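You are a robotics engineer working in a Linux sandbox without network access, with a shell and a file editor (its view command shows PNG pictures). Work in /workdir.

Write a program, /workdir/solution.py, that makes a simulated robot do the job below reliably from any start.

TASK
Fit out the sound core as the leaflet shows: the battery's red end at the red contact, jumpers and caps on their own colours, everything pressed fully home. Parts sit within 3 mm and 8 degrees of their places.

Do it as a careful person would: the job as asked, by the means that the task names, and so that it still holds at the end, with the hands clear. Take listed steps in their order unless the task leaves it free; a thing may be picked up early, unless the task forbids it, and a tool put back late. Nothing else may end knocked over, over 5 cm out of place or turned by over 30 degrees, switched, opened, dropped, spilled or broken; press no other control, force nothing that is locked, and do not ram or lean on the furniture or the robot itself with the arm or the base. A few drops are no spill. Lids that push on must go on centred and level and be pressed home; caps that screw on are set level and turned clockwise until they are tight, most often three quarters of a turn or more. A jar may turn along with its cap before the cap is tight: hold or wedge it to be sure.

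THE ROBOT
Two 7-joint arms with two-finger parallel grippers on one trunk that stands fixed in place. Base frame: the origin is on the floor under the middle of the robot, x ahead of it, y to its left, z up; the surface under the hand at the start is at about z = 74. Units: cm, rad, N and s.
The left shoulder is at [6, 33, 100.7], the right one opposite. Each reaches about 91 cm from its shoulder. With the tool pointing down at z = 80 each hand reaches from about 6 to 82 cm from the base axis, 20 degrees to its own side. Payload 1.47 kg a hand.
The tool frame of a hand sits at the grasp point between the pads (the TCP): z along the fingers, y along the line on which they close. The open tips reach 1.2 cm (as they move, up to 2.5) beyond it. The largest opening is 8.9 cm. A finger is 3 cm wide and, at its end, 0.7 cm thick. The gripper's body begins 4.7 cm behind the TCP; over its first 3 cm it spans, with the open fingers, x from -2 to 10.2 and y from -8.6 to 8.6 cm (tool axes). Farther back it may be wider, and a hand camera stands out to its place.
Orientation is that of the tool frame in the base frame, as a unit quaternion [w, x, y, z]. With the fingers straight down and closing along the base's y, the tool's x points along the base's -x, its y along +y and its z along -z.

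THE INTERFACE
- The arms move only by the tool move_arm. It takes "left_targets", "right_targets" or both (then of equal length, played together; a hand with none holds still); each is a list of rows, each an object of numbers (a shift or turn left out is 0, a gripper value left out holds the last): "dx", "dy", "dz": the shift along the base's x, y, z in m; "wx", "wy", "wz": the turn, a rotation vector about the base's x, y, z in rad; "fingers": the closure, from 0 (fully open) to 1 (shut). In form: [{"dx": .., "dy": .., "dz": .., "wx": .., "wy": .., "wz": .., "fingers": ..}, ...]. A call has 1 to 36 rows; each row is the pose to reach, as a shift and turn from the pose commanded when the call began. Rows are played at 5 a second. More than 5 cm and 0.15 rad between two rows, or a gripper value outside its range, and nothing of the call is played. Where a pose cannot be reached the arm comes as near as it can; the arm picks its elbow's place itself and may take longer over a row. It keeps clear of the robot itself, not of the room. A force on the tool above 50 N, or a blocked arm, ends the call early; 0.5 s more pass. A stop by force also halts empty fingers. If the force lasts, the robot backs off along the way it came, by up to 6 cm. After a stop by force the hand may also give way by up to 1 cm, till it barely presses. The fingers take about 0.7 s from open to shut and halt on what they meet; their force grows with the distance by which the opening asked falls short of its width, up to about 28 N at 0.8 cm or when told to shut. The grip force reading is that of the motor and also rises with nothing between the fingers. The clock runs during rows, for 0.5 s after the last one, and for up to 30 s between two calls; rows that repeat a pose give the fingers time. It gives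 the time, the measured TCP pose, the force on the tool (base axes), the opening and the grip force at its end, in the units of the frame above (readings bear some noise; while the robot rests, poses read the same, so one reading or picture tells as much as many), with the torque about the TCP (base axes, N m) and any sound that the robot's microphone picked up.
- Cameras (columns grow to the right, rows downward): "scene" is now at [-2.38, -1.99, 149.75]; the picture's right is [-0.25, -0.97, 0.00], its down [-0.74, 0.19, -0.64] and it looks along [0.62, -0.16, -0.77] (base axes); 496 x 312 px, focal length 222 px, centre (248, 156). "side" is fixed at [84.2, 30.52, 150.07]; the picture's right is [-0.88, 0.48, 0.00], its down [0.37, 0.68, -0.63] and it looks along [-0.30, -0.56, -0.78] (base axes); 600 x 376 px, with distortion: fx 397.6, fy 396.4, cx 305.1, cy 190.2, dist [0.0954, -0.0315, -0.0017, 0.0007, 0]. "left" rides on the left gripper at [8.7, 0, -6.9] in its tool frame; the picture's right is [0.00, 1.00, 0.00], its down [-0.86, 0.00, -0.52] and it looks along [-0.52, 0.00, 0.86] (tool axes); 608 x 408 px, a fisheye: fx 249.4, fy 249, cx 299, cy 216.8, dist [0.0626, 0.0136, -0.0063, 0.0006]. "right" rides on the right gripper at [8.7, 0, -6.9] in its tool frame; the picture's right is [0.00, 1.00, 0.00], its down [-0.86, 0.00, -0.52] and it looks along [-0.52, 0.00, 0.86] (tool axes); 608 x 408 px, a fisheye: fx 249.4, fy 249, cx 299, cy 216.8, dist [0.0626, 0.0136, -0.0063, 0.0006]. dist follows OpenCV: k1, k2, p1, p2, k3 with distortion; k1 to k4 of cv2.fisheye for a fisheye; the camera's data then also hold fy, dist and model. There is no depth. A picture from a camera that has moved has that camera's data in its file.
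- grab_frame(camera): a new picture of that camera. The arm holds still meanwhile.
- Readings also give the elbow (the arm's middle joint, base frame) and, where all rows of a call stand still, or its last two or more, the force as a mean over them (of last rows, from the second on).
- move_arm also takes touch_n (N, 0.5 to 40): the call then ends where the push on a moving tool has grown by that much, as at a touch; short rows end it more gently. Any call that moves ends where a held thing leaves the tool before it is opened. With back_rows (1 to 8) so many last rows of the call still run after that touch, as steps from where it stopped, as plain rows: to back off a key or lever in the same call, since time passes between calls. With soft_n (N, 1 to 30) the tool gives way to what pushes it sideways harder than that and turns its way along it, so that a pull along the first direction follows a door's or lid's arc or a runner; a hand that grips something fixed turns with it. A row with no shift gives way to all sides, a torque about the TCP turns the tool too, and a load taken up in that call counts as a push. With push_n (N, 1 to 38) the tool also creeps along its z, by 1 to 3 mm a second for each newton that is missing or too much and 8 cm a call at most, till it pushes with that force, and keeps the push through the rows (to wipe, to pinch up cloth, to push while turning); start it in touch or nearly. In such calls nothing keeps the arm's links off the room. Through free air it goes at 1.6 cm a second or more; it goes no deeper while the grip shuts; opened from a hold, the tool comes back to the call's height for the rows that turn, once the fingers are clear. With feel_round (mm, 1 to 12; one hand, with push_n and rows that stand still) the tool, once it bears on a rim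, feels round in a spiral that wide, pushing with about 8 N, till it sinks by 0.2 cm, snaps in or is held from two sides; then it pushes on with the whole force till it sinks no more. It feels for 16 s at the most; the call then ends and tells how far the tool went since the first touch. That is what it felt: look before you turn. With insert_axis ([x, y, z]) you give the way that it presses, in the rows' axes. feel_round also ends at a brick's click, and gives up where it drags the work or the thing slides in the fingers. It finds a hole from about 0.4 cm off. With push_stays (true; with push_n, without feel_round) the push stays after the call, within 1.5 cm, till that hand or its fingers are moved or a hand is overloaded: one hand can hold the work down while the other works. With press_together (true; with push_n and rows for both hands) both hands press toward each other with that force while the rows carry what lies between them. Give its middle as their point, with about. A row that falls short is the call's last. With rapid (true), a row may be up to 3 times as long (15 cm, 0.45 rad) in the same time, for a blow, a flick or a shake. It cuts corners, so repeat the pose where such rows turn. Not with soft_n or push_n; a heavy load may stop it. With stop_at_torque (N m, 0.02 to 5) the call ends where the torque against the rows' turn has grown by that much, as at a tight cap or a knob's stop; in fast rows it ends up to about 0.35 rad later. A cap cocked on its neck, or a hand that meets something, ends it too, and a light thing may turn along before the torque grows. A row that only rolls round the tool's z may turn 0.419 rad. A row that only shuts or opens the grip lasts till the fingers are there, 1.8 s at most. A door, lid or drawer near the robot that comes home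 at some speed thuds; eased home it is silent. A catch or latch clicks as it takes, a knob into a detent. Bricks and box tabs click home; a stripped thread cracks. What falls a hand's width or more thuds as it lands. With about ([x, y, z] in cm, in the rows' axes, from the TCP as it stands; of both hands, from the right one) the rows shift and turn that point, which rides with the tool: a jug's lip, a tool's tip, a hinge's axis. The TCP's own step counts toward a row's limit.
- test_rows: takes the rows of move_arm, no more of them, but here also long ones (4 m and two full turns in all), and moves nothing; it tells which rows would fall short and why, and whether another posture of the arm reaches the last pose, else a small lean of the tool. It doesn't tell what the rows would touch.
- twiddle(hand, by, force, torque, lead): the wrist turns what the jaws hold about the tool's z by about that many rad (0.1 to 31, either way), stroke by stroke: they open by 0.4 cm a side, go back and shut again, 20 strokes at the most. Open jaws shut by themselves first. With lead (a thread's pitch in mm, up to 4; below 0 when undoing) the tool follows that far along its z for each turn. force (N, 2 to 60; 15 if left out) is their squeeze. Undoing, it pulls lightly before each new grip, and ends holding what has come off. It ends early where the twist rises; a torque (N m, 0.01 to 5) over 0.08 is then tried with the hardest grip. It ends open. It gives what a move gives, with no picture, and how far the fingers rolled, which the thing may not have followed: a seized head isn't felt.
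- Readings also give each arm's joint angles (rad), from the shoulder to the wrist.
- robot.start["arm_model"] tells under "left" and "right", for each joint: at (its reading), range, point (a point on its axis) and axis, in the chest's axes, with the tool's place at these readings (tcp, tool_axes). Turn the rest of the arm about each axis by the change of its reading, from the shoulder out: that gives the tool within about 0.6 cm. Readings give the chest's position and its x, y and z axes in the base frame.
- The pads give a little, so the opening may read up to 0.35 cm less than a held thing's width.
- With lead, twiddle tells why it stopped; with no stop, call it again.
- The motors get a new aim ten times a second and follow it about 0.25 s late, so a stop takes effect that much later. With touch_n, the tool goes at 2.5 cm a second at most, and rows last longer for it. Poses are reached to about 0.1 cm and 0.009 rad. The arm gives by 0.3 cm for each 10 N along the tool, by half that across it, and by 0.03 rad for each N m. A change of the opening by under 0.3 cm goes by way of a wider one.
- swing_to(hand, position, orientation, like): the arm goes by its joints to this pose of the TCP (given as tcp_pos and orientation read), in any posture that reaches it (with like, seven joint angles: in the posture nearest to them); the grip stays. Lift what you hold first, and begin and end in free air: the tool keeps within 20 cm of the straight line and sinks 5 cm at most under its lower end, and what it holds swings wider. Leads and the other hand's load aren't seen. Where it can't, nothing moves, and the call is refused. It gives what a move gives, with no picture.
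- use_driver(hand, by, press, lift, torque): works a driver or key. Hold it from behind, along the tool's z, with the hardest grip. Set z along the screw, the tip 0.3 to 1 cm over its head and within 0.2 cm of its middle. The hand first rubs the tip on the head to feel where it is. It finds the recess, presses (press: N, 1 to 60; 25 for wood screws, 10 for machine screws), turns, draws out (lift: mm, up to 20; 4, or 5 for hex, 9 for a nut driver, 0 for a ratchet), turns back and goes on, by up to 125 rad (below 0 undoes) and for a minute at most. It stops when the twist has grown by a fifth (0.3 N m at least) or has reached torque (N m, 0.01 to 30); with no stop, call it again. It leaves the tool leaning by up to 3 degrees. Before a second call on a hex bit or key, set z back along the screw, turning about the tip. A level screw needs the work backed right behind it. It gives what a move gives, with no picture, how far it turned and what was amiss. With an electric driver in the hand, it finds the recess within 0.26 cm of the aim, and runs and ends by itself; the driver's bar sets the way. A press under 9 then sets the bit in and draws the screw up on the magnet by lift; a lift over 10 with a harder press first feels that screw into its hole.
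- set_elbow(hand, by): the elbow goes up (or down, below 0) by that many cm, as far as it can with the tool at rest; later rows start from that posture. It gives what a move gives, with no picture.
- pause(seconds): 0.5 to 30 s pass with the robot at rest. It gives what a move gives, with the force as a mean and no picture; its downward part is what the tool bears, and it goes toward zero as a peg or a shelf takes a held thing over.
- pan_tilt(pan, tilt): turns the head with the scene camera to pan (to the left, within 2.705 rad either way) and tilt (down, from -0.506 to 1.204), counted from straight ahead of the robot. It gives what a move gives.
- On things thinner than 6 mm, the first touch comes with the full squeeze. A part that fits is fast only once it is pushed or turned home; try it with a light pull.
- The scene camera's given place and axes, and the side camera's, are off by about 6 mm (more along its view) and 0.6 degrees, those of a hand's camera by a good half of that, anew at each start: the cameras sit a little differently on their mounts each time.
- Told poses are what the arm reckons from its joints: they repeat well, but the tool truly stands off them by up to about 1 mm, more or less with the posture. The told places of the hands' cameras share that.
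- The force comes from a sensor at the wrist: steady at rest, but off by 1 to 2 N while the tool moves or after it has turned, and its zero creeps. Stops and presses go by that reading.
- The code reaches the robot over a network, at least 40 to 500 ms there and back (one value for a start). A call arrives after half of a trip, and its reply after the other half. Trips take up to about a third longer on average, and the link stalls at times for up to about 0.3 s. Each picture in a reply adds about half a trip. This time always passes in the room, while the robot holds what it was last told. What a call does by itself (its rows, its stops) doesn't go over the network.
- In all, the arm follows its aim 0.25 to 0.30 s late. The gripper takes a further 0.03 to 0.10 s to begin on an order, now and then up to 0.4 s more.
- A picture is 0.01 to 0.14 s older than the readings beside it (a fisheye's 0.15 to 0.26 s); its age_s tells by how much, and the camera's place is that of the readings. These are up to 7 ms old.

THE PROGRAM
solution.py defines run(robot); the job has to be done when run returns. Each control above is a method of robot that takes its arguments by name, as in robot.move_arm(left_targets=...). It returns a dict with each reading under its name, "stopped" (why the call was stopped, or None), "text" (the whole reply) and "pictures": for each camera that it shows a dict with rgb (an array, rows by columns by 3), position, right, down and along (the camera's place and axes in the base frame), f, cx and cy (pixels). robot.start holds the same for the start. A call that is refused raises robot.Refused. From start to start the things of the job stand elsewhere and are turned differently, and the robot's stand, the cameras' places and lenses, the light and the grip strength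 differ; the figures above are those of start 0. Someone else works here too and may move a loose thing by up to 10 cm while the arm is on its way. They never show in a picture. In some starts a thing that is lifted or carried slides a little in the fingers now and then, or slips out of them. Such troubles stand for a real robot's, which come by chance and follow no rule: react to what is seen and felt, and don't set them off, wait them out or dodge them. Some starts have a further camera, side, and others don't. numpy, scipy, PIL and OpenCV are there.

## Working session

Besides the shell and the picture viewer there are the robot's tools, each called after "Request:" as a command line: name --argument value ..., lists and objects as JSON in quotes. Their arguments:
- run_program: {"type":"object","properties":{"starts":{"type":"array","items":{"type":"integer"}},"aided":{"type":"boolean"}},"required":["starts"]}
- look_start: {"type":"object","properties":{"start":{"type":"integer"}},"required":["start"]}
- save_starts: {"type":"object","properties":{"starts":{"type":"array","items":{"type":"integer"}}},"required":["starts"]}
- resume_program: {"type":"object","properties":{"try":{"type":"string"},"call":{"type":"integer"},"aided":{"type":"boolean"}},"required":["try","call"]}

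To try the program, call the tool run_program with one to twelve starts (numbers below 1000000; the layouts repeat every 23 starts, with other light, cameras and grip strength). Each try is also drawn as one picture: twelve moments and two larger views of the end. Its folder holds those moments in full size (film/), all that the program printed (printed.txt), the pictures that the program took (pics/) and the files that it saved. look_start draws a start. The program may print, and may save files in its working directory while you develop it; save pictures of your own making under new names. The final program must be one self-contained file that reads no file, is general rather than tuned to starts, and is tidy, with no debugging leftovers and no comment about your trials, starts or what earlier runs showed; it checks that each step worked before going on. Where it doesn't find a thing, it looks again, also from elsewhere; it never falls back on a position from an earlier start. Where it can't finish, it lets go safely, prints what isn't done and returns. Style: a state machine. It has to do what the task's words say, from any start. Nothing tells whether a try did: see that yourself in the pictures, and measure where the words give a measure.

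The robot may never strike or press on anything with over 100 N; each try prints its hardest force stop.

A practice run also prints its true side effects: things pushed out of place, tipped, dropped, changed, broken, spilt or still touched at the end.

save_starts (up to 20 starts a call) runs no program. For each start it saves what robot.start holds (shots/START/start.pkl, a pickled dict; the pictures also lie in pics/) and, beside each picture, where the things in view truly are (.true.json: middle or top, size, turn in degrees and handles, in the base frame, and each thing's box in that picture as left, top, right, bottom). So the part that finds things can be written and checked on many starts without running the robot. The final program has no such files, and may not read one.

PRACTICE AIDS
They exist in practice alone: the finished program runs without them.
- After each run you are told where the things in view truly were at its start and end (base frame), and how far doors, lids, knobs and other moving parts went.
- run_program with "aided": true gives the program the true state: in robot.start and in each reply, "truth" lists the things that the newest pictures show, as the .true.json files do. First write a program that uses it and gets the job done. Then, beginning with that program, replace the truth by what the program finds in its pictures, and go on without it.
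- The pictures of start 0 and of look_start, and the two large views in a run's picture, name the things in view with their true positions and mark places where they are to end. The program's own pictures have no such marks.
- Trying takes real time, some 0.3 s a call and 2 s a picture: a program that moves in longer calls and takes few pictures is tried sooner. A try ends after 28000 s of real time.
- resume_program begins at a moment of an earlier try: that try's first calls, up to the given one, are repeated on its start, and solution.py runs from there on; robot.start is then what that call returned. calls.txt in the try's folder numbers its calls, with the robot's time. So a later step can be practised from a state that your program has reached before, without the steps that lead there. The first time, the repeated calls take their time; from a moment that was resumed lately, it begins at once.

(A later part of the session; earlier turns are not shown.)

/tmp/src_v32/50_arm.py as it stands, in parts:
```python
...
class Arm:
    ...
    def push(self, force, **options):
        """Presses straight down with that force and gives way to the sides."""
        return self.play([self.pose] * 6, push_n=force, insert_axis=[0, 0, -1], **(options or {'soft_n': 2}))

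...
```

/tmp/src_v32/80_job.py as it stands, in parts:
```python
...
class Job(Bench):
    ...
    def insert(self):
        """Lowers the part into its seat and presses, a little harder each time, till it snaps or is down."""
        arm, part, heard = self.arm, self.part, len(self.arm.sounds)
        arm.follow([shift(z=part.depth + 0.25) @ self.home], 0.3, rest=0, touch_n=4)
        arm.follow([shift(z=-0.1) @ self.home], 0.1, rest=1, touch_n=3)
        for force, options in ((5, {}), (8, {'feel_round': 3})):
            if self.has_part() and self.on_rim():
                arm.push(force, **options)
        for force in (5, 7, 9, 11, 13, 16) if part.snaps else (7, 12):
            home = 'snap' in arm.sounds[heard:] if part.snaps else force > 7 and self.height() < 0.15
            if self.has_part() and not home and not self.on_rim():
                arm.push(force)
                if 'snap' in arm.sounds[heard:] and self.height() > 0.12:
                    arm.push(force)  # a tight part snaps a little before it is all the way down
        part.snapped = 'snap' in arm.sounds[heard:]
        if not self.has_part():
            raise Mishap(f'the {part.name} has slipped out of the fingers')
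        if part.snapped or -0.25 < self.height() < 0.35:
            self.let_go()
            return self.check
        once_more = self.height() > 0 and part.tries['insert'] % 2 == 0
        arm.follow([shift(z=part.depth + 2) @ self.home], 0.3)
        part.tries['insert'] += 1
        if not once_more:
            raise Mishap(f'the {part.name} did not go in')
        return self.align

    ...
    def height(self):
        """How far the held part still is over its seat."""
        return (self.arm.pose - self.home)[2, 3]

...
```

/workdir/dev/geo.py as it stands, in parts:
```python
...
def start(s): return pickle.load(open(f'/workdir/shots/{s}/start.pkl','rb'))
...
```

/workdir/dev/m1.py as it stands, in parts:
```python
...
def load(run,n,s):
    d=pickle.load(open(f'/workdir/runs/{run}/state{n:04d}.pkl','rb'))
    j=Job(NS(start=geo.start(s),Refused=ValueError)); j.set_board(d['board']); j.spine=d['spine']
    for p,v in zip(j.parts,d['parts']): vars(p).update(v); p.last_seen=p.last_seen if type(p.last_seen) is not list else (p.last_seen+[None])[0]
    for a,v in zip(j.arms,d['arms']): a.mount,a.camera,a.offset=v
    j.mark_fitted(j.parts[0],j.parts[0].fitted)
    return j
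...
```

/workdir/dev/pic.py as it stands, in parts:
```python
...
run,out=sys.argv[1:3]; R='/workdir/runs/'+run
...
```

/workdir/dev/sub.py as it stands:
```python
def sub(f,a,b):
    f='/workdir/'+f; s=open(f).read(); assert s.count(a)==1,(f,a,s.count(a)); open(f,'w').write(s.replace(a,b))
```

```bash
cd /workdir; cat src/50_arm.py
```

```text
# ---------------------------------------------------------------- arms

DOWN = pose(np.diag([1., -1., -1.]))  # the tool with its fingers straight down and its camera ahead
WIDEST = 8.88  # the fingers' largest opening
PARKED = {'left': shift(32, 36, 128) @ DOWN, 'right': shift(32, -36, 128) @ DOWN}


def tip_height(opening):
    """How far the finger tips reach beyond the TCP at that opening."""
    return np.sqrt(5.5 ** 2 - (opening / 2 - 0.89) ** 2) - 3.0


class HandView(View):
    """A hand camera's picture, with the tool's pose and the fingers that stand in it."""

    def __init__(self, picture, arm, opening):
        super().__init__(picture)
        self.arm, self.opening = arm, opening
        self.place()

    def place(self):
        """Works out where the camera, the tool and the fingers were, by the arm's latest calibration."""
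        self.pose = self.told @ self.arm.mount
        self.eye, self.tool = self.pose[:3, 3], self.pose @ inv(self.arm.camera)
        self.hiders = [(shape, self.tool @ turn(Z, side) @ shift(0, self.opening / 2, tip_height(self.opening)))
                       for finger, side in zip(FINGERS, (0, 180)) for shape in (finger, KNUCKLE)]


class Arm:
    """One arm: its readings, its kinematics and its plain moves."""

    def __init__(self, robot, hand):
        self.robot, self.hand = robot, hand
        model = robot.start['arm_model'][hand]
        chest = pose(np.array(robot.start['chest axes']).T, robot.start['chest position'])
        self.at, (self.low, self.high) = np.array(model['at']), np.array(model['range']).T
        self.points, self.axes = apply(chest, model['point']), unit(np.array(model['axis']) @ chest[:3, :3].T)
        self.tool = chest @ pose(Rotation.from_matrix(np.array(model['tool_axes']).T).as_matrix(), model['tcp'])
        self.offset = np.eye(4)  # from the tool's told pose to the pose that goes with the last picture
        self.sounds, self.wall = [], None
        self.read(robot.start)
        self.camera = inv(self.pose) @ View(robot.start['pictures'][hand]).told  # the camera's pose on the tool
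        self.mount = np.eye(4)  # from the camera's told pose to its true one

    def listen(self, reply):
        """Notes each latch that is heard to snap shut or to pop open."""
        self.sounds += re.findall(r'snap|pop', ''.join(re.findall(r'heard:.*', reply['text'])))
        return reply

    def read(self, reply):
        self.reply = self.listen(reply)
        quaternion, at, self.joints, self.opening = (np.array(reply[f'{self.hand}_{name}'], float)
                                                     for name in ('orientation', 'tcp_pos', 'joint angles', 'opening'))
        self.told = pose(Rotation.from_quat(np.roll(quaternion, -1)).as_matrix(), at)
        self.pose = self.told @ self.offset
        return reply

    def forward(self, q):
        """Tool poses for many postures, with a point and the direction of each joint's axis."""
        T, points, axes = np.tile(np.eye(4), (len(q), 1, 1)), [], []
        for point, axis, angle in zip(self.points, self.axes, (q - self.at).T):
            points.append(apply(T, point))
            axes.append(T[:, :3, :3] @ axis)
            T = T @ twist(np.c_[np.zeros((len(q), 3)), angle[:, None] * axis], point)
        return T @ self.tool, np.stack(points, 1), np.stack(axes, 1)

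    def lack(self, q, goals):
        """By how much each posture misses its goal, and how that changes with each joint."""
        T, points, axes = self.forward(q)
        turns = Rotation.from_matrix(goals[:, :3, :3] @ T[:, :3, :3].transpose(0, 2, 1)).as_rotvec()
        J = np.concatenate([np.cross(axes, T[:, None, :3, 3] - points) / 30, axes], 2).transpose(0, 2, 1)
        return np.c_[(goals - T)[:, :3, 3] / 30, turns], J

    def inverse(self, goals):
        """Elbow-up joint angles for many tool poses, and whether each is reached clear of the joints' ends."""
        wrist = apply(goals, -24 * Z) - self.points[0]
        q = np.tile([0, 0.3, 0, 1.5, 0, 1.3, 0.], (len(goals), 1))
        q[:, 0] = np.arctan2(wrist[:, 1], wrist[:, 0]) * self.axes[0, 2]
        error, J = self.lack(q, goals)
        q[:, 6] = np.einsum('ni,ni->n', error[:, 3:], J[:, 3:, 6])
        for _ in range(20):
            error, J = self.lack(q, goals)
            J[:, :, 2] = 0
            Jt = J.transpose(0, 2, 1)
            step = (Jt @ np.linalg.solve(J @ Jt + 1e-3 * np.eye(6), error[..., None]))[..., 0]
            q += step / np.maximum(1, np.abs(step).max(1, keepdims=True) / 0.4)
            q[:, :6] = np.clip(q[:, :6], self.low[:6] + 0.15, self.high[:6] - 0.15)
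            q[:, 3] = np.maximum(q[:, 3], 0.55)
        q[:, 6] = (q[:, 6] + np.pi) % (2 * np.pi) - np.pi
        reached = np.abs(self.lack(q, goals)[0]).max(1) < 0.004
        return q, reached & (np.abs(q[:, 6]) < self.high[6] - 0.35) & self.free(q)

    def free(self, q):
        """Which postures keep the wrist off the trunk and the other, parked hand, and the links off the wall."""
        points = self.forward(q)[1]
        wrist = points[:, 5]
        off_trunk = (wrist[:, 0] > 20) & (np.linalg.norm(wrist[:, :2], axis=1) > 29)
        off_hand = np.linalg.norm(wrist - PARKED[self.hand][:3, 3] * [1, -1, 1], axis=1) > 20
        return off_trunk & off_hand & (apply(inv(self.wall), points)[..., 0].max(1) < -7)

    def effort(self, goals):
        """A cost for each tool pose: it grows as the arm stretches, folds or nears a joint's end; endless beyond."""
        q, reached = self.inverse(goals)
        slack = np.minimum(q - self.low, self.high - q).min(1)
        strain = np.maximum([1 - q[:, 3], 3 * (0.75 - q[:, 3]), q[:, 3] - 2.3, 0.7 - q[:, 5], 0.6 - slack], 0).sum(0)
        return np.where(reached & (q[:, 5] > 0.3), 3 * strain + 0.05 * np.abs(q[:, 6]), np.inf)

    def within_reach(self, T):
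        """That pose or, if the arm would be stretched there, one a little nearer to the shoulder."""
        poses = pose(at=np.arange(0, 10, 3)[:, None] * unit((self.points[0] - T[:3, 3]) * [1, 1, 0])) @ T
        return poses[self.inverse(poses)[1].argmax()]

    def way(self, start, goal):
        """Poses from one to the other as evenly turning joints would give them, but at an even climb."""
        first, last = self.inverse(np.array([start, goal]))[0]
        way = self.forward(np.linspace(first, last, 13))[0]
        way[:, 2, 3] = np.linspace(start[2, 3], goal[2, 3], len(way))
        way[0], way[-1] = start, goal
        return way

    def ease(self, q, way):
        """For how many of the poses the arm keeps a good posture if it goes by rows, which change the joints least."""
        for count, T in enumerate(way):
            for _ in range(6):
                (error,), (J,) = self.lack(q[None], T[None])
                step = np.linalg.lstsq(J, error, rcond=None)[0]
                q = q + step / max(1, np.abs(step).max() / 0.1)
            slack = np.minimum(q - self.low, self.high - q).min()
            margins = 0.9 - abs(q[2]), q[3] - 0.45, q[5] - 0.25, slack - 0.15, 0.03 - np.abs(error).max()
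            if min(margins) < 0 or not self.free(q[None])[0]:
                return count
        return len(way)

    def is_near(self, T, distance, degrees):
        return np.linalg.norm((T - self.pose)[:3, 3]) < distance and angle_between(T, self.pose) < degrees

    def arrive(self, T, options):
        """Makes up for a small shortfall; tells whether the hand is at that pose."""
        if not self.is_near(T, 0.6, 3) and self.is_near(T, 3, 7):
            self.play([T] * 3, **options)
        return self.is_near(T, 0.6, 3)

    def play(self, poses, opening=None, **options):
        """Plays one row for each pose; tells whether the call ran to its end."""
        rows = []
        for T in poses:
            change = untwist(T @ inv(self.pose), self.told[:3, 3]) / [100, 100, 100, 1, 1, 1]
            rows.append(dict(zip(('dx', 'dy', 'dz', 'wx', 'wy', 'wz'), change.tolist())))
            if opening is not None:
                rows[-1]['fingers'] = float(np.clip(1 - opening / WIDEST, 0, 1))
        return not self.read(self.robot.move_arm(**{self.hand + '_targets': rows}, **options))['stopped']

    def follow(self, corners, step=4.8, opening=None, rest=3, **options):
        """Goes straight from pose to pose, at most `step` cm a row, then rests; tells whether it got to the end."""
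        corners = [self.pose, *corners]
        changes = [untwist(B @ inv(A), A[:3, 3]) for A, B in zip(corners, corners[1:])]
        ends = np.cumsum([0] + [max(np.linalg.norm(c[:3]) / step, np.linalg.norm(c[3:]) / 0.14, 1e-6) for c in changes])
        places = np.interp(np.linspace(0, ends[-1], int(np.ceil(ends[-1])) + 1)[1:], ends, np.arange(len(ends)))
        legs = np.minimum(places.astype(int), len(changes) - 1)
        poses = [twist(changes[k] * (t - k), corners[k][:3, 3]) @ corners[k] for k, t in zip(legs, places)]
        poses += poses[-1:] * rest
        while poses:
            count = min(36, np.argmax(np.r_[angle_between(np.array(poses), self.pose) > 115, True]))
            if not (self.play(poses[:count], opening, **options) and self.arrive(poses[count - 1], options)):
                return False
            poses = poses[count:]
        return True

    def swing(self, T):
        """Goes to a pose by the joints, into the elbow-up posture; tells whether it did."""
        quaternion = np.roll(Rotation.from_matrix(T[:3, :3]).as_quat(), 1)
        try:
            reply = self.robot.swing_to(hand=self.hand, position=T[:3, 3].tolist(), orientation=quaternion.tolist(),
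                                        like=self.inverse(T[None])[0][0].tolist())
        except self.robot.Refused:
            return False
        return not self.read(reply)['stopped']

    def push(self, force, **options):
        """Presses straight down with that force and gives way to the sides."""
        return self.play([self.pose] * 6, push_n=force, insert_axis=[0, 0, -1], **(options or {'soft_n': 2}))

    def grip(self, opening):
        return self.play([self.pose] * 2, opening)

    def picture(self):
        """Takes a picture with this hand's camera, and from now on reckons the tool's pose as that picture does."""
        view = HandView(self.listen(self.robot.grab_frame(camera=self.hand))['pictures'][self.hand], self, self.opening)
        self.offset, self.pose = inv(self.told) @ view.tool, view.tool
        return view
```

```bash
cd /workdir; cat > /tmp/e.py <<'E'
import sys; sys.path.insert(0,'dev')
from sub import sub
sub('src/50_arm.py',"""        self.pose = self.told @ self.offset
        return reply""","""        self.pose, self.borne = self.told @ self.offset, reply[f'{self.hand}_contact_force'][2]
        return reply""")
sub('src/80_job.py',"""and self.height() > 0.12:
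                    arm.push(force)  # a tight part snaps a little before it is all the way down""","""and (self.height() > 0.12 or arm.borne < 0.8 * force):
                    arm.push(force)  # a tight part snaps while it is still sinking""")
E
python /tmp/e.py; python dev/build.py final; diff solution.py /tmp/final_v32.py; awk 'length>120' solution.py | wc -l; python - <<'E'
import pickle
s=pickle.load(open('/workdir/shots/0/start.pkl','rb')); print(s['left_contact_force'],s['right_contact_force'])
E
cp solution.py /tmp/final_v33.py
```

```text
933c933
<         self.pose, self.borne = self.told @ self.offset, reply[f'{self.hand}_contact_force'][2]
---
>         self.pose = self.told @ self.offset
1685,1686c1685,1686
<                 if 'snap' in arm.sounds[heard:] and (self.height() > 0.12 or arm.borne < 0.8 * force):
<                     arm.push(force)  # a tight part snaps while it is still sinking
---
>                 if 'snap' in arm.sounds[heard:] and self.height() > 0.12:
>                     arm.push(force)  # a tight part snaps a little before it is all the way down
0
[0.0, 0.0, 0.0] [0.0, 0.0, 0.0]
```

Request:
run_program --starts '[81,82,85,86,87,88,89,90,91,93,95,106]'

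```text
start 81: the program ran to its end; ended at 626 s after 335 calls; force stops 0; side effects: none; picture: runs/037_start81/film.png
truly, at the start (base frame, cm): speaker middle [51.0, 1.0, 76.4], turned -163.0 degrees; lens block middle [55.8, 3.0, 76.4], turned 58.0 degrees; copper light module middle [55.2, -20.6, 76.3], turned 129.0 degrees; purple crystal middle [49.0, -7.2, 76.4], turned -72.0 degrees; crystal cage middle [59.8, -20.1, 77.0], turned -17.0 degrees; green battery middle [47.2, 18.6, 74.9], turned -89.0 degrees; battery clip middle [55.4, 9.5, 76.2], turned -125.0 degrees; battery clip middle [51.9, 20.1, 76.2], turned -59.0 degrees; sound card middle [56.7, 34.9, 75.7], turned -59.0 degrees; red jumper middle [66.5, 18.4, 76.1], turned -132.0 degrees; white jumper middle [72.4, 11.4, 76.1], turned 47.0 degrees; cutoff pin middle [72.2, -14.6, 76.1], turned -33.0 degrees; switch block middle [70.6, -19.4, 76.2], turned -108.0 degrees; orange button cap middle [34.6, -17.7, 74.6], turned -150.0 degrees; blue button cap middle [60.8, -39.7, 74.6], turned 20.0 degrees; core spine middle [60.8, -0.2, 76.2], turned -90.0 degrees
truly, at the end (base frame, cm): speaker middle [60.8, 13.5, 77.0], turned 90.0 degrees; lens block middle [60.9, -14.4, 77.0], turned 90.0 degrees; copper light module middle [60.9, -12.2, 76.9], turned -90.0 degrees; purple crystal middle [60.9, -8.9, 77.0], turned -89.0 degrees; crystal cage middle [60.9, -8.9, 77.7], turned 30.0 degrees; green battery middle [60.8, 8.9, 76.6], turned -89.0 degrees; battery clip middle [60.8, 10.8, 76.8], turned 90.0 degrees; battery clip middle [60.8, 7.0, 76.8], turned -89.0 degrees; sound card middle [60.8, 2.3, 76.7], turned -90.0 degrees; red jumper middle [60.8, 3.7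, 78.0], turned -90.0 degrees; white jumper middle [60.9, 0.9, 78.0], turned -90.0 degrees; cutoff pin middle [60.9, -1.5, 77.1], turned 178.0 degrees; switch block middle [60.9, -4.9, 76.9], turned -90.0 degrees; orange button cap middle [60.9, -3.8, 77.9], turned 179.0 degrees; blue button cap middle [60.9, -6.0, 77.9], turned 110.0 degrees

start 82: the program ran to its end; ended at 906 s after 378 calls; force stops 0; side effects: none; picture: runs/037_start82/film.png
truly, at the start (base frame, cm): speaker middle [75.0, -0.6, 74.6], turned 91.0 degrees; lens block middle [48.9, -41.3, 76.4], turned -27.0 degrees; copper light module middle [49.7, -51.8, 75.0], turned -135.0 degrees; purple crystal middle [72.1, -8.8, 76.4], turned 171.0 degrees; crystal cage middle [72.0, -52.5, 75.9], turned 90.0 degrees; green battery middle [45.1, 8.0, 74.9], turned 155.0 degrees; battery clip middle [61.8, 22.5, 75.1], turned 92.0 degrees; battery clip middle [45.6, -19.3, 75.1], turned 132.0 degrees; sound card middle [73.4, -28.4, 75.9], turned -13.0 degrees; red jumper middle [68.8, 4.5, 76.1], turned -126.0 degrees; white jumper middle [67.6, -7.5, 76.1], turned 47.0 degrees; cutoff pin middle [70.3, 11.1, 76.1], turned 171.0 degrees; switch block middle [72.5, -17.7, 76.2], turned 32.0 degrees; orange button cap middle [41.7, -33.3, 74.6], turned 119.0 degrees; blue button cap middle [54.6, -52.1, 74.6], turned -70.0 degrees; core spine middle [60.8, -15.2, 76.2], turned -90.0 degrees
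truly, at the end (base frame, cm): speaker middle [60.8, -1.5, 77.0], turned -90.0 degrees; lens block middle [60.9, -29.5, 77.0], turned 90.0 degrees; copper light module middle [60.9, -27.1, 76.9], turned 91.0 degrees; purple crystal middle [60.9, -23.8, 77.0], turned -134.0 degrees; crystal cage middle [60.9, -23.9, 77.7], turned -149.0 degrees; green battery middle [60.8, -6.1, 76.6], turned -90.0 degrees; battery clip middle [60.8, -8.0, 76.8], turned 90.0 degrees; battery clip middle [60.8, -4.2, 76.8], turned 90.0 degrees; sound card middle [60.9, -12.7, 76.7], turned -90.0 degrees; red jumper middle [60.9, -11.3, 78.0], turned -90.0 degrees; white jumper middle [60.9, -14.1, 78.0], turned 90.0 degrees; cutoff pin middle [60.9, -16.5, 77.1], turned 52.0 degrees; switch block middle [60.9, -19.9, 76.9], turned -90.0 degrees; orange button cap middle [60.9, -18.8, 77.9], turned 106.0 degrees; blue button cap middle [60.9, -21.0, 77.9], turned 34.0 degrees
Mishap: the fingers did not get hold of the battery.

start 85: the program ran to its end; ended at 987 s after 532 calls; force stops 1, the hardest at 50 N; side effects: none; picture: runs/037_start85/film.png
truly, at the start (base frame, cm): speaker middle [45.7, 29.2, 75.3], turned 85.0 degrees; lens block middle [75.0, -34.1, 74.5], turned 114.0 degrees; copper light module middle [56.4, -38.2, 75.2], turned -57.0 degrees; purple crystal middle [63.2, -32.3, 76.4], turned -67.0 degrees; crystal cage middle [46.3, -36.2, 75.4], turned -53.0 degrees; green battery middle [47.6, 18.8, 74.9], turned 89.0 degrees; battery clip middle [44.5, 12.7, 75.1], turned -136.0 degrees; battery clip middle [53.5, -2.0, 76.2], turned 171.0 degrees; sound card middle [47.5, -14.3, 75.4], turned -89.0 degrees; red jumper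 middle [71.2, 23.9, 76.1], turned -47.0 degrees; white jumper middle [67.8, 9.3, 76.1], turned -10.0 degrees; cutoff pin middle [56.9, -30.7, 76.1], turned -131.0 degrees; switch block middle [65.9, -10.2, 76.2], turned 88.0 degrees; orange button cap middle [55.2, -19.1, 75.7], turned 28.0 degrees; blue button cap middle [47.8, -23.7, 74.6], turned 150.0 degrees; core spine middle [60.8, -0.2, 76.2], turned -90.0 degrees
truly, at the end (base frame, cm): speaker middle [60.7, 13.6, 77.0], turned 90.0 degrees; lens block middle [61.0, -14.3, 77.0], turned 90.0 degrees; copper light module middle [61.0, -12.1, 76.9], turned 90.0 degrees; purple crystal middle [61.0, -8.7, 77.0], turned 31.0 degrees; crystal cage middle [46.3, -36.2, 75.4], turned -53.0 degrees; green battery middle [60.8, 9.1, 76.6], turned -90.0 degrees; battery clip middle [60.8, 7.2, 76.8], turned -90.0 degrees; battery clip middle [60.8, 11.0, 76.8], turned 90.0 degrees; sound card middle [60.8, 2.5, 76.7], turned -90.0 degrees; red jumper middle [60.8, 3.9, 78.0], turned -90.0 degrees; white jumper middle [60.8, 1.1, 78.0], turned -91.0 degrees; cutoff pin middle [60.8, -1.3, 77.0], turned -128.0 degrees; switch block middle [60.9, -4.7, 76.9], turned -90.0 degrees; orange button cap middle [60.9, -3.6, 77.9], turned 104.0 degrees; blue button cap middle [60.9, -5.8, 78.0], turned -78.0 degrees
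Mishap: the battery has slid in the fingers.
Mishap: the fingers did not get hold of the blue cap.
Mishap: the blue cap did not go in.
Mishap: the right hand did not get to its goal (out of reach).
Mishap: the right hand did not get to its goal (out of reach).
Not done: the cage is not fitted.
Not done: a part has not snapped home.

start 86: the program ran to its end; ended at 739 s after 371 calls; force stops 0; side effects: none; picture: runs/037_start86/film.png
truly, at the start (base frame, cm): speaker middle [49.2, -2.1, 76.4], turned 124.0 degrees; lens block middle [56.9, -40.2, 76.4], turned -178.0 degrees; copper light module middle [63.9, -51.7, 75.2], turned -93.0 degrees; purple crystal middle [70.0, -47.7, 76.4], turned -177.0 degrees; crystal cage middle [76.2, -20.0, 75.4], turned -90.0 degrees; green battery middle [62.8, 14.5, 76.0], turned 110.0 degrees; battery clip middle [47.2, 4.3, 74.5], turned -164.0 degrees; battery clip middle [69.8, 4.8, 76.2], turned 110.0 degrees; sound card middle [43.6, -26.9, 74.9], turned -137.0 degrees; red jumper middle [67.4, 11.5, 76.1], turned -90.0 degrees; white jumper middle [68.7, -5.7, 76.1], turned -13.0 degrees; cutoff pin middle [58.5, 7.2, 76.1], turned 56.0 degrees; switch block middle [44.0, -7.2, 75.1], turned -148.0 degrees; orange button cap middle [52.3, -33.9, 75.7], turned 31.0 degrees; blue button cap middle [43.3, -43.2, 74.6], turned 135.0 degrees; core spine middle [60.8, -15.2, 76.2], turned -90.0 degrees
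truly, at the end (base frame, cm): speaker middle [60.8, -1.4, 77.0], turned 91.0 degrees; lens block middle [60.9, -29.3, 77.0], turned -89.0 degrees; copper light module middle [60.9, -27.1, 76.9], turned 90.0 degrees; purple crystal middle [60.9, -23.7, 77.0], turned -91.0 degrees; crystal cage middle [60.9, -23.8, 77.7], turned -92.0 degrees; green battery middle [60.8, -6.0, 76.6], turned -90.0 degrees; battery clip middle [60.8, -7.9, 76.8], turned 90.0 degrees; battery clip middle [60.8, -4.1, 76.8], turned 90.0 degrees; sound card middle [60.9, -12.6, 76.7], turned -90.0 degrees; red jumper middle [60.9, -11.2, 78.0], turned -89.0 degrees; white jumper middle [60.9, -14.0, 78.0], turned 91.0 degrees; cutoff pin middle [60.9, -16.4, 77.1], turned -21.0 degrees; switch block middle [60.9, -19.8, 76.9], turned -90.0 degrees; orange button cap middle [60.9, -18.7, 77.9], turned 126.0 degrees; blue button cap middle [60.9, -20.9, 77.9], turned -122.0 degrees

start 87: the program ran to its end; ended at 709 s after 355 calls; force stops 0; side effects: none; picture: runs/037_start87/film.png
truly, at the start (base frame, cm): speaker middle [75.3, -15.6, 76.4], turned 108.0 degrees; lens block middle [76.4, -36.9, 76.4], turned 38.0 degrees; copper light module middle [49.1, -36.6, 75.2], turned 149.0 degrees; purple crystal middle [60.5, -52.6, 75.3], turned 62.0 degrees; crystal cage middle [49.4, -24.4, 75.9], turned 11.0 degrees; green battery middle [44.9, 9.0, 74.9], turned -74.0 degrees; battery clip middle [55.2, 17.7, 76.2], turned -64.0 degrees; battery clip middle [79.4, 10.4, 75.3], turned 77.0 degrees; sound card middle [56.6, -2.6, 76.0], turned -3.0 degrees; red jumper middle [76.2, 4.5, 76.1], turned -72.0 degrees; white jumper middle [80.6, -0.3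, 75.0], turned -21.0 degrees; cutoff pin middle [72.7, -36.6, 76.1], turned -96.0 degrees; switch block middle [52.1, -44.4, 75.5], turned 97.0 degrees; orange button cap middle [57.2, -28.8, 75.7], turned -85.0 degrees; blue button cap middle [69.8, -40.5, 75.7], turned -134.0 degrees; core spine middle [65.8, -15.2, 76.2], turned -90.0 degrees
truly, at the end (base frame, cm): speaker middle [65.8, -1.4, 77.0], turned 89.0 degrees; lens block middle [65.9, -29.4, 77.0], turned 90.0 degrees; copper light module middle [65.9, -27.2, 76.9], turned -90.0 degrees; purple crystal middle [65.9, -23.8, 77.0], turned 151.0 degrees; crystal cage middle [65.9, -23.8, 77.7], turned 90.0 degrees; green battery middle [65.8, -6.0, 76.6], turned -90.0 degrees; battery clip middle [65.8, -7.9, 76.8], turned -89.0 degrees; battery clip middle [65.8, -4.1, 76.8], turned -89.0 degrees; sound card middle [65.9, -12.6, 76.7], turned -90.0 degrees; red jumper middle [65.8, -11.2, 78.0], turned -90.0 degrees; white jumper middle [65.9, -14.0, 78.0], turned -90.0 degrees; cutoff pin middle [65.9, -16.4, 77.0], turned -80.0 degrees; switch block middle [65.9, -19.8, 76.9], turned -90.0 degrees; orange button cap middle [65.9, -18.7, 77.9], turned 6.0 degrees; blue button cap middle [65.9, -20.9, 77.9], turned -31.0 degrees

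start 88: the program ran to its end; ended at 1273 s after 617 calls; force stops 0; side effects: none; picture: runs/037_start88/film.png
truly, at the start (base frame, cm): speaker middle [63.5, 18.7, 75.3], turned -128.0 degrees; lens block middle [75.4, -24.8, 75.3], turned 95.0 degrees; copper light module middle [56.0, -59.4, 75.2], turned 171.0 degrees; purple crystal middle [44.6, -13.7, 75.3], turned 41.0 degrees; crystal cage middle [64.6, -57.1, 75.9], turned 20.0 degrees; green battery middle [69.7, -5.2, 76.0], turned -45.0 degrees; battery clip middle [45.2, 3.3, 75.1], turned 117.0 degrees; battery clip middle [53.3, 11.9, 76.2], turned -32.0 degrees; sound card middle [74.3, 12.9, 75.7], turned 41.0 degrees; red jumper middle [76.0, 5.8, 74.8], turned -117.0 degrees; white jumper middle [74.9, -8.9, 75.0], turned -75.0 degrees; cutoff pin middle [45.6, -12.4, 75.0], turned -146.0 degrees; switch block middle [48.2, -24.3, 76.1], turned 31.0 degrees; orange button cap middle [56.3, -36.6, 75.7], turned -76.0 degrees; blue button cap middle [38.9, -33.9, 74.6], turned -107.0 degrees; core spine middle [60.8, -20.2, 76.2], turned -90.0 degrees
truly, at the end (base frame, cm): speaker middle [60.8, -6.5, 77.0], turned 90.0 degrees; lens block middle [75.4, -24.8, 75.3], turned 95.0 degrees; copper light module middle [56.0, -59.4, 75.2], turned 171.0 degrees; purple crystal middle [44.6, -13.7, 75.3], turned 41.0 degrees; crystal cage middle [64.6, -57.1, 75.9], turned 20.0 degrees; green battery middle [60.8, -11.1, 76.6], turned -90.0 degrees; battery clip middle [60.8, -13.0, 76.8], turned 90.0 degrees; battery clip middle [60.8, -9.2, 76.8], turned 90.0 degrees; sound card middle [60.8, -17.7, 76.7], turned -90.0 degrees; red jumper middle [60.8, -16.3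, 78.0], turned -90.0 degrees; white jumper middle [76.4, -15.7, 75.0], turned -75.0 degrees; cutoff pin middle [45.6, -12.4, 75.0], turned -146.0 degrees; switch block middle [60.8, -24.9, 76.9], turned -90.0 degrees; orange button cap middle [56.3, -36.6, 75.7], turned -76.0 degrees; blue button cap middle [38.9, -33.9, 74.6], turned -107.0 degrees
Mishap: the sound card has slid in the fingers.
Mishap: the red jumper has slid in the fingers.
Not done: the white jumper is not fitted.
Not done: the cutoff pin is not fitted.
Not done: the orange cap is not fitted.
Not done: the blue cap is not fitted.
Not done: the crystal is not fitted.
Not done: the light module is not fitted.
Not done: the lens is not fitted.
Not done: the cage is not fitted.

start 89: the program ran to its end; ended at 812 s after 392 calls; force stops 0; side effects: none; picture: runs/037_start89/film.png
truly, at the start (base frame, cm): speaker middle [65.1, 18.9, 76.4], turned -153.0 degrees; lens block middle [52.2, -6.5, 76.4], turned -122.0 degrees; copper light module middle [44.8, -8.4, 75.2], turned 76.0 degrees; purple crystal middle [49.2, 3.0, 76.4], turned -165.0 degrees; crystal cage middle [55.9, -37.1, 75.4], turned 180.0 degrees; green battery middle [51.8, 15.4, 76.0], turned -16.0 degrees; battery clip middle [50.7, 21.8, 76.2], turned 61.0 degrees; battery clip middle [66.3, 13.5, 76.2], turned -179.0 degrees; sound card middle [53.9, 0.7, 76.0], turned -134.0 degrees; red jumper middle [75.3, 21.0, 75.0], turned 118.0 degrees; white jumper middle [69.3, 10.8, 76.1], turned -119.0 degrees; cutoff pin middle [75.1, 6.5, 75.0], turned -172.0 degrees; switch block middle [68.6, -17.4, 76.2], turned -27.0 degrees; orange button cap middle [47.8, -29.6, 74.6], turned -138.0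 degrees; blue button cap middle [62.5, -33.4, 75.7], turned -173.0 degrees; core spine middle [60.8, -0.2, 76.2], turned -90.0 degrees
truly, at the end (base frame, cm): speaker middle [60.9, 13.6, 77.0], turned 90.0 degrees; lens block middle [60.9, -14.3, 77.0], turned -90.0 degrees; copper light module middle [60.9, -12.0, 76.9], turned -90.0 degrees; purple crystal middle [60.9, -8.7, 77.0], turned -91.0 degrees; crystal cage middle [60.9, -8.8, 77.7], turned 150.0 degrees; green battery middle [60.9, 9.0, 76.6], turned -90.0 degrees; battery clip middle [60.9, 7.1, 76.8], turned -90.0 degrees; battery clip middle [60.9, 10.9, 76.8], turned 90.0 degrees; sound card middle [60.9, 2.4, 76.7], turned -90.0 degrees; red jumper middle [60.9, 3.8, 78.0], turned 90.0 degrees; white jumper middle [60.9, 1.0, 78.0], turned 90.0 degrees; cutoff pin middle [60.9, -1.4, 77.0], turned 142.0 degrees; switch block middle [60.9, -4.8, 76.9], turned -90.0 degrees; orange button cap middle [60.9, -3.7, 77.9], turned -47.0 degrees; blue button cap middle [60.9, -5.9, 77.9], turned -80.0 degrees
Mishap: the light module has slid in the fingers.

start 90: the program ran to its end; ended at 1001 s after 504 calls; force stops 0; side effects: none; picture: runs/037_start90/film.png
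truly, at the start (base frame, cm): speaker middle [58.0, 27.0, 76.4], turned -5.0 degrees; lens block middle [54.0, -24.8, 76.4], turned 52.0 degrees; copper light module middle [75.9, -40.4, 75.2], turned 99.0 degrees; purple crystal middle [49.8, -13.3, 75.3], turned -79.0 degrees; crystal cage middle [72.7, -5.7, 77.0], turned -69.0 degrees; green battery middle [50.0, 21.0, 74.9], turned -98.0 degrees; battery clip middle [73.2, 8.0, 76.2], turned -57.0 degrees; battery clip middle [55.9, 9.7, 76.2], turned -28.0 degrees; sound card middle [48.8, 2.4, 74.9], turned 117.0 degrees; red jumper middle [79.3, 18.9, 75.0], turned 111.0 degrees; white jumper middle [77.1, 0.8, 76.1], turned -13.0 degrees; cutoff pin middle [54.3, -32.2, 76.1], turned 84.0 degrees; switch block middle [68.4, -35.8, 76.2], turned 69.0 degrees; orange button cap middle [66.6, -30.6, 75.7], turned -80.0 degrees; blue button cap middle [51.7, -42.1, 74.6], turned -175.0 degrees; core spine middle [65.8, -5.2, 76.2], turned -90.0 degrees
truly, at the end (base frame, cm): speaker middle [65.9, 8.6, 77.0], turned -90.0 degrees; lens block middle [65.9, -19.3, 77.0], turned 90.0 degrees; copper light module middle [65.9, -17.1, 76.9], turned 90.0 degrees; purple crystal middle [65.9, -13.7, 77.0], turned -32.0 degrees; crystal cage middle [65.9, -13.7, 77.7], turned -29.0 degrees; green battery middle [65.9, 4.1, 76.6], turned -89.0 degrees; battery clip middle [65.9, 6.0, 76.8], turned 90.0 degrees; battery clip middle [65.9, 2.2, 76.8], turned -90.0 degrees; sound card middle [65.9, -2.5, 76.7], turned -90.0 degrees; red jumper middle [65.9, -1.1, 78.0], turned 89.0 degrees; white jumper middle [65.9, -3.9, 78.0], turned -90.0 degrees; cutoff pin middle [65.9, -6.3, 77.1], turned 96.0 degrees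; switch block middle [65.9, -9.7, 76.9], turned -90.0 degrees; orange button cap middle [65.9, -8.6, 77.9], turned 11.0 degrees; blue button cap middle [65.9, -10.8, 77.9], turned -72.0 degrees
Mishap: the right hand did not get to its goal (stopped in row 14 (right hand): the held thing left the tool).
Mishap: the fingers did not get hold of the red jumper.
Mishap: the fingers did not get hold of the red jumper.
Mishap: the fingers did not get hold of the red jumper.
Mishap: the right hand did not get to its goal (stopped in row 7 (right hand): the held thing left the tool).
Mishap: the right hand did not get to its goal (stopped in row 2 (right hand): the held thing left the tool).

start 91: the program ran to its end; ended at 805 s after 391 calls; force stops 0; side effects: none; picture: runs/037_start91/film.png
truly, at the start (base frame, cm): speaker middle [70.3, -0.9, 76.4], turned 94.0 degrees; lens block middle [69.8, -36.5, 76.4], turned 102.0 degrees; copper light module middle [53.2, -35.7, 76.3], turned 12.0 degrees; purple crystal middle [49.2, -23.2, 76.4], turned 86.0 degrees; crystal cage middle [53.6, -22.3, 77.0], turned -53.0 degrees; green battery middle [50.3, 11.7, 76.0], turned 160.0 degrees; battery clip middle [67.9, 2.4, 76.2], turned -114.0 degrees; battery clip middle [46.9, 4.0, 75.1], turned -103.0 degrees; sound card middle [46.1, -10.5, 74.9], turned -135.0 degrees; red jumper middle [57.0, -0.3, 76.1], turned -63.0 degrees; white jumper middle [62.5, -2.0, 76.1], turned 42.0 degrees; cutoff pin middle [61.9, -52.6, 76.1], turned 75.0 degrees; switch block middle [75.7, -51.6, 75.1], turned -109.0 degrees; orange button cap middle [41.5, -47.0, 74.6], turned 29.0 degrees; blue button cap middle [51.0, -48.7, 75.7], turned 100.0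 degrees; core spine middle [60.8, -20.2, 76.2], turned -90.0 degrees
truly, at the end (base frame, cm): speaker middle [60.9, -6.3, 77.0], turned 90.0 degrees; lens block middle [60.9, -34.3, 77.0], turned 90.0 degrees; copper light module middle [60.9, -32.1, 76.9], turned 90.0 degrees; purple crystal middle [60.9, -28.8, 77.0], turned 151.0 degrees; crystal cage middle [60.9, -28.8, 77.7], turned -149.0 degrees; green battery middle [60.8, -11.0, 76.6], turned -89.0 degrees; battery clip middle [60.8, -9.1, 76.8], turned -90.0 degrees; battery clip middle [60.8, -12.9, 76.8], turned -90.0 degrees; sound card middle [60.9, -17.6, 76.7], turned -90.0 degrees; red jumper middle [60.8, -16.2, 78.0], turned -90.0 degrees; white jumper middle [60.9, -19.0, 78.0], turned 91.0 degrees; cutoff pin middle [60.9, -21.4, 77.1], turned 153.0 degrees; switch block middle [60.9, -24.8, 76.9], turned -90.0 degrees; orange button cap middle [60.9, -23.7, 77.9], turned 134.0 degrees; blue button cap middle [60.9, -25.9, 77.9], turned -155.0 degrees
Mishap: the right hand did not get to its goal (stopped in row 13 (right hand): the held thing left the tool).
Mishap: the lens has slid in the fingers.

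start 93: the program ran to its end; ended at 852 s after 418 calls; force stops 0; side effects: none; picture: runs/037_start93/film.png
truly, at the start (base frame, cm): speaker middle [62.0, 26.3, 75.3], turned -175.0 degrees; lens block middle [53.0, -27.1, 76.4], turned -141.0 degrees; copper light module middle [67.2, -47.0, 75.2], turned 149.0 degrees; purple crystal middle [74.4, -30.6, 75.3], turned -129.0 degrees; crystal cage middle [66.7, -34.1, 77.0], turned -134.0 degrees; green battery middle [61.1, 14.5, 76.0], turned -151.0 degrees; battery clip middle [70.3, -1.4, 76.2], turned 167.0 degrees; battery clip middle [74.3, 26.0, 75.4], turned 142.0 degrees; sound card middle [48.2, -15.5, 75.9], turned -20.0 degrees; red jumper middle [76.0, 9.5, 74.6], turned -21.0 degrees; white jumper middle [68.1, 8.5, 76.1], turned 104.0 degrees; cutoff pin middle [54.7, -2.1, 76.1], turned 96.0 degrees; switch block middle [45.8, -44.0, 75.1], turned 15.0 degrees; orange button cap middle [46.8, -33.7, 74.6], turned 24.0 degrees; blue button cap middle [57.9, -42.4, 75.7], turned -109.0 degrees; core spine middle [60.8, -10.2, 76.2], turned -90.0 degrees
truly, at the end (base frame, cm): speaker middle [60.7, 3.6, 77.0], turned -90.0 degrees; lens block middle [61.0, -24.4, 77.0], turned -90.0 degrees; copper light module middle [61.0, -22.1, 76.9], turned -89.0 degrees; purple crystal middle [61.0, -18.8, 77.0], turned 152.0 degrees; crystal cage middle [60.9, -18.8, 77.7], turned -28.0 degrees; green battery middle [60.8, -1.0, 76.6], turned -90.0 degrees; battery clip middle [60.7, 0.9, 76.8], turned -89.0 degrees; battery clip middle [60.8, -2.9, 76.8], turned -89.0 degrees; sound card middle [60.8, -7.6, 76.7], turned -89.0 degrees; red jumper middle [60.8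, -6.2, 78.0], turned -90.0 degrees; white jumper middle [60.8, -9.0, 78.0], turned 90.0 degrees; cutoff pin middle [60.9, -11.4, 77.1], turned 112.0 degrees; switch block middle [60.9, -14.8, 76.9], turned -89.0 degrees; orange button cap middle [60.9, -13.7, 77.9], turned 117.0 degrees; blue button cap middle [60.9, -15.9, 77.9], turned -3.0 degrees
Mishap: the battery has slid in the fingers.

start 95: the program ran to its end; ended at 729 s after 375 calls; force stops 0; side effects: none; picture: runs/037_start95/film.png
truly, at the start (base frame, cm): speaker middle [50.2, 43.3, 76.4], turned 34.0 degrees; lens block middle [45.7, -14.8, 75.3], turned -19.0 degrees; copper light module middle [46.5, -0.5, 75.0], turned 170.0 degrees; purple crystal middle [57.4, -28.8, 75.3], turned 4.0 degrees; crystal cage middle [54.0, -22.0, 77.0], turned -38.0 degrees; green battery middle [44.9, 37.5, 74.9], turned -166.0 degrees; battery clip middle [75.3, 32.6, 75.1], turned -10.0 degrees; battery clip middle [47.1, 2.1, 75.4], turned 117.0 degrees; sound card middle [74.1, 38.9, 75.7], turned 19.0 degrees; red jumper middle [60.5, 36.3, 76.1], turned -14.0 degrees; white jumper middle [60.5, 32.4, 76.1], turned 155.0 degrees; cutoff pin middle [65.8, -20.7, 76.1], turned 25.0 degrees; switch block middle [62.8, -25.7, 75.8], turned -90.0 degrees; orange button cap middle [56.4, -8.5, 75.7], turned -164.0 degrees; blue button cap middle [40.2, -18.1, 74.6], turned 53.0 degrees; core spine middle [60.8, 9.8, 76.2], turned -90.0 degrees
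truly, at the end (base frame, cm): speaker middle [60.9, 23.5, 77.0], turned -90.0 degrees; lens block middle [60.9, -4.4, 77.0], turned -91.0 degrees; copper light module middle [60.9, -2.2, 76.9], turned 90.0 degrees; purple crystal middle [60.9, 1.2, 77.0], turned 90.0 degrees; crystal cage middle [60.9, 1.1, 77.7], turned 30.0 degrees; green battery middle [60.9, 18.9, 76.6], turned -91.0 degrees; battery clip middle [60.9, 17.0, 76.8], turned -90.0 degrees; battery clip middle [60.9, 20.8, 76.8], turned -91.0 degrees; sound card middle [60.9, 12.3, 76.7], turned -90.0 degrees; red jumper middle [60.9, 13.7, 78.0], turned -90.0 degrees; white jumper middle [60.9, 10.9, 78.0], turned 90.0 degrees; cutoff pin middle [60.9, 8.5, 77.0], turned 99.0 degrees; switch block middle [60.9, 5.1, 76.9], turned -90.0 degrees; orange button cap middle [60.9, 6.2, 77.9], turned -102.0 degrees; blue button cap middle [60.9, 4.0, 77.9], turned 22.0 degrees

start 106: the program ran to its end; ended at 935 s after 420 calls; force stops 0; side effects: none; picture: runs/037_start106/film.png
truly, at the start (base frame, cm): speaker middle [50.7, 19.9, 76.4], turned -109.0 degrees; lens block middle [54.8, -21.8, 76.4], turned 53.0 degrees; copper light module middle [74.9, -18.6, 75.2], turned -113.0 degrees; purple crystal middle [71.1, -43.9, 76.4], turned 0.0 degrees; crystal cage middle [75.6, -35.7, 75.9], turned 28.0 degrees; green battery middle [69.8, 27.6, 74.9], turned -54.0 degrees; battery clip middle [75.0, 19.1, 75.3], turned -54.0 degrees; battery clip middle [77.5, 16.4, 75.1], turned 33.0 degrees; sound card middle [47.2, 5.9, 75.5], turned 103.0 degrees; red jumper middle [75.7, 8.8, 75.0], turned 114.0 degrees; white jumper middle [76.2, 2.9, 74.8], turned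 -85.0 degrees; cutoff pin middle [52.7, -32.9, 76.1], turned -177.0 degrees; switch block middle [55.3, -0.6, 76.2], turned -57.0 degrees; orange button cap middle [49.8, -26.8, 75.7], turned 33.0 degrees; blue button cap middle [65.1, -37.9, 75.7], turned 67.0 degrees; core spine middle [60.8, -10.2, 76.2], turned -90.0 degrees
truly, at the end (base frame, cm): speaker middle [60.8, 3.7, 77.0], turned -90.0 degrees; lens block middle [61.0, -24.3, 77.0], turned 90.0 degrees; copper light module middle [61.0, -22.0, 76.9], turned 90.0 degrees; purple crystal middle [61.0, -18.8, 77.0], turned 89.0 degrees; crystal cage middle [60.9, -18.8, 77.7], turned 152.0 degrees; green battery middle [60.8, -1.0, 76.6], turned -89.0 degrees; battery clip middle [60.8, 0.9, 76.8], turned -90.0 degrees; battery clip middle [60.8, -2.9, 76.8], turned -90.0 degrees; sound card middle [60.8, -7.6, 76.7], turned -90.0 degrees; red jumper middle [60.8, -6.2, 78.0], turned 91.0 degrees; white jumper middle [60.8, -9.0, 78.0], turned -90.0 degrees; cutoff pin middle [60.9, -11.4, 77.0], turned -10.0 degrees; switch block middle [60.9, -14.8, 76.9], turned -89.0 degrees; orange button cap middle [60.9, -13.7, 77.9], turned 110.0 degrees; blue button cap middle [60.9, -15.9, 77.9], turned 157.0 degrees
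Mishap: the fingers did not get hold of the sound card.
```

```bash
cd /workdir/runs; for r in 037_start88 037_start85; do echo $r; python - $r <<'E'
import sys,glob
R=sys.argv[1]; C=[l.split() for l in open(R+'/calls.txt')]
P=[f for f in sorted(glob.glob(R+'/pics/*.png'),key=lambda f:int(f.split('/')[-1].split('_')[0])) if '/000_' not in f]
k=0;out=[];t0=0
for c in C:
    t=float(c[1]); s={'move_arm':'m','grab_frame':'g','swing_to':'S'}.get(c[3],c[3])
    if s=='g': s=f"[{c[0]}{P[k].split('_')[-1][0].upper()}]"; k+=1
    if t-t0>9: s=f'<{t-t0:.0f}s>'+s
    t0=t; out.append(s)
print(''.join(out))
E
done; cat ../dev/pic.py
```

```text
037_start88
SSm[4L]m[6L]m[8L]m[10L]m[12L]m[14L]mm[17R]m[19R]m[21R]m[23R]m[25R]m[27R]m[29R]m[31R]m[33R]mSm[37R]mm[40L]m[42L]m[44L]m[46L]<33s>m[48L]mmmmmm[55L]mmmmmm[62L]mm[65R]mmmmm[71R]mmmmmmmmmmm[83R]m[85R]mmmmmm[92R]mmmmm[98R]m[100R]mmmmm[106R]mmmmm[112R]mmSm[117L]mmmmmm[124L]mmmmmmmmm[134L]mm[137L]mm[140L]mmmmmmm[148L]mmmmmm[155L]mmSm[160R]mmmmmm[167R]mmmmm[173R]<9s>mm[176L]mmmmSmmmmmm[188L]mm[191L]mSm[195L]mmmmm[201L]mmmmmmmmm[211L]mm[214L]<10s>m[216L]mmmmm[222L]mmmmm[228L]mmm[232R]mm[235R]m[237R]m[239R]m[241R]mm[244L]m[246L]m[248L]m[250L]m[252L]m[254L]m[256L]m[258L]m[260L]m[262L]m[264L]m[266L]mm[269R]m[271R]m[273R]m[275R]m[277R]m[279R]m[281R]m[283R]m[285R]m[287R]mm[290R]m[292R]<20s>mm[295L]m[297L]m[299L]m[301L]m[303L]m[305L]m[307L]m[309L]m[311L]m[313L]m[315L]m[317L]mmSm[322R]m[324R]m[326R]m[328R]m[330R]m[332R]m[334R]m[336R]m[338R]m[340R]mm[343R]m[345R]<22s>mm[348L]m[350L]m[352L]m[354L]m[356L]m[358L]m[360L]m[362L]m[364L]m[366L]mSm[370L]m[372L]mm[375R]m[377R]m[379R]m[381R]m[383R]m[385R]m[387R]m[389R]m[391R]m[393R]mm[396R]m[398R]<21s>mm[401L]m[403L]m[405L]m[407L]m[409L]m[411L]m[413L]m[415L]m[417L]m[419L]m[421L]m[423L]mmSm[428R]m[430R]m[432R]m[434R]m[436R]m[438R]m[440R]m[442R]m[444R]m[446R]mm[449R]m[451R]<19s>mm[454L]m[456L]m[458L]m[460L]m[462L]m[464L]m[466L]m[468L]m[470L]m[472L]m[474L]m[476L]mmSm[481R]m[483R]m[485R]m[487R]m[489R]m[491R]m[493R]m[495R]m[497R]m[499R]m[501R]m[503R]<20s>mm[506L]m[508L]m[510L]m[512L]m[514L]m[516L]m[518L]m[520L]m[522L]mSm[526L]m[528L]m[530L]mmSm[535R]m[537R]m[539R]m[541R]m[543R]m[545R]m[547R]m[549R]m[551R]m[553R]m[555R]m[557R]<21s>mm[560L]m[562L]m[564L]m[566L]m[568L]m[570L]m[572L]m[574L]m[576L]m[578L]m[580L]m[582L]mmSm[587R]m[589R]m[591R]m[593R]m[595R]m[597R]m[599R]m[601R]m[603R]m[605R]m[607R]m[609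R]<23s>mSm[613R]mm[616R]m
037_start85
SSm[4L]m[6L]m[8L]m[10L]m[12L]m[14L]mm[17R]m[19R]m[21R]m[23R]m[25R]m[27R]m[29R]m[31R]m[33R]mSm[37R]mm[40L]m[42L]m[44L]m[46L]<34s>mm[49R]mmmmm[55R]mmmmmmm[63R]m[65R]mmm[69L]mmm[73R]mmmmmmmmmm[84R]mmm[88L]mm[91L]mmmmmm[98L]mmmmmmmmmmm[110L]mmmmmmmm[119L]mm[122L]m[124L]mmmmmm[131L]mmmmmmmmmmmm[144L]m[146L]mmmmm[152L]mmmmm[158L]mm[161R]mmmmm[167R]mmmmm[173R]mm[176L]mmm[180R]mmm[184L]m[186L]mmmmm[192L]mmmmmmm[200L]mm[203R]mmmmmSmm[212R]mmmmmm[219R]mm[222L]mmmmm[228L]mmmmm[234L]m[236L]mmmmm[242L]mmmmm[248L]mm[251R]mm[254R]m[256R]mmmmm[262R]mmmmmmmmmm[273R]m[275R]mmmmm[281R]mmmmmmmmm[291R]mmmmmmmmm[301L]mmmmm[307L]m[309L]mSm[313L]m[315L]m[317L]m[319L]mmmmm[325L]mmmmmmmmmmmmmmmmmmm[345L]mm[348L]m[350L]mmmmmm[357L]mmmmm[363L]mm[366R]mmmmm[372R]mmmmmm[379R]mm[382R]mmmmmm[389R]mmmmmm[396R]mSm[400R]mmmmmm[407R]mmmmmmmm[416R]<16s>mSmmSmmmmmmmmmmmmmmmmmmmmmmmmmmmmmmmmmmmmmmmmmmmmmmmmmmmmmmmmmmmmmmmmmmmmmmmmmmmmmmmmmmmmmmmmmmmmmmmmmmmmmmmmmmmmmmm
import sys,glob,cv2,numpy as np
# pic.py run out call call ... : the pictures grabbed by those calls
run,out=sys.argv[1:3]; R='/workdir/runs/'+run
g=[int(l.split()[0]) for l in open(R+'/calls.txt') if 'grab_frame' in l]
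p=[f for f in sorted(glob.glob(R+'/pics/*.png')) if '/000_' not in f]
ims=[cv2.imread(p[g.index(int(c))]) for c in sys.argv[3:]]
for im,c in zip(ims,sys.argv[3:]): cv2.putText(im,c,(5,20),0,.7,(0,255,255),2)
ims+=[ims[0]*0]*(len(ims)%2 if len(ims)>1 else 0)
cv2.imwrite(f'/workdir/pics/{out}.png',np.vstack([np.hstack(ims[i:i+2]) for i in range(0,len(ims),2)])); print(len(g),len(p))
```

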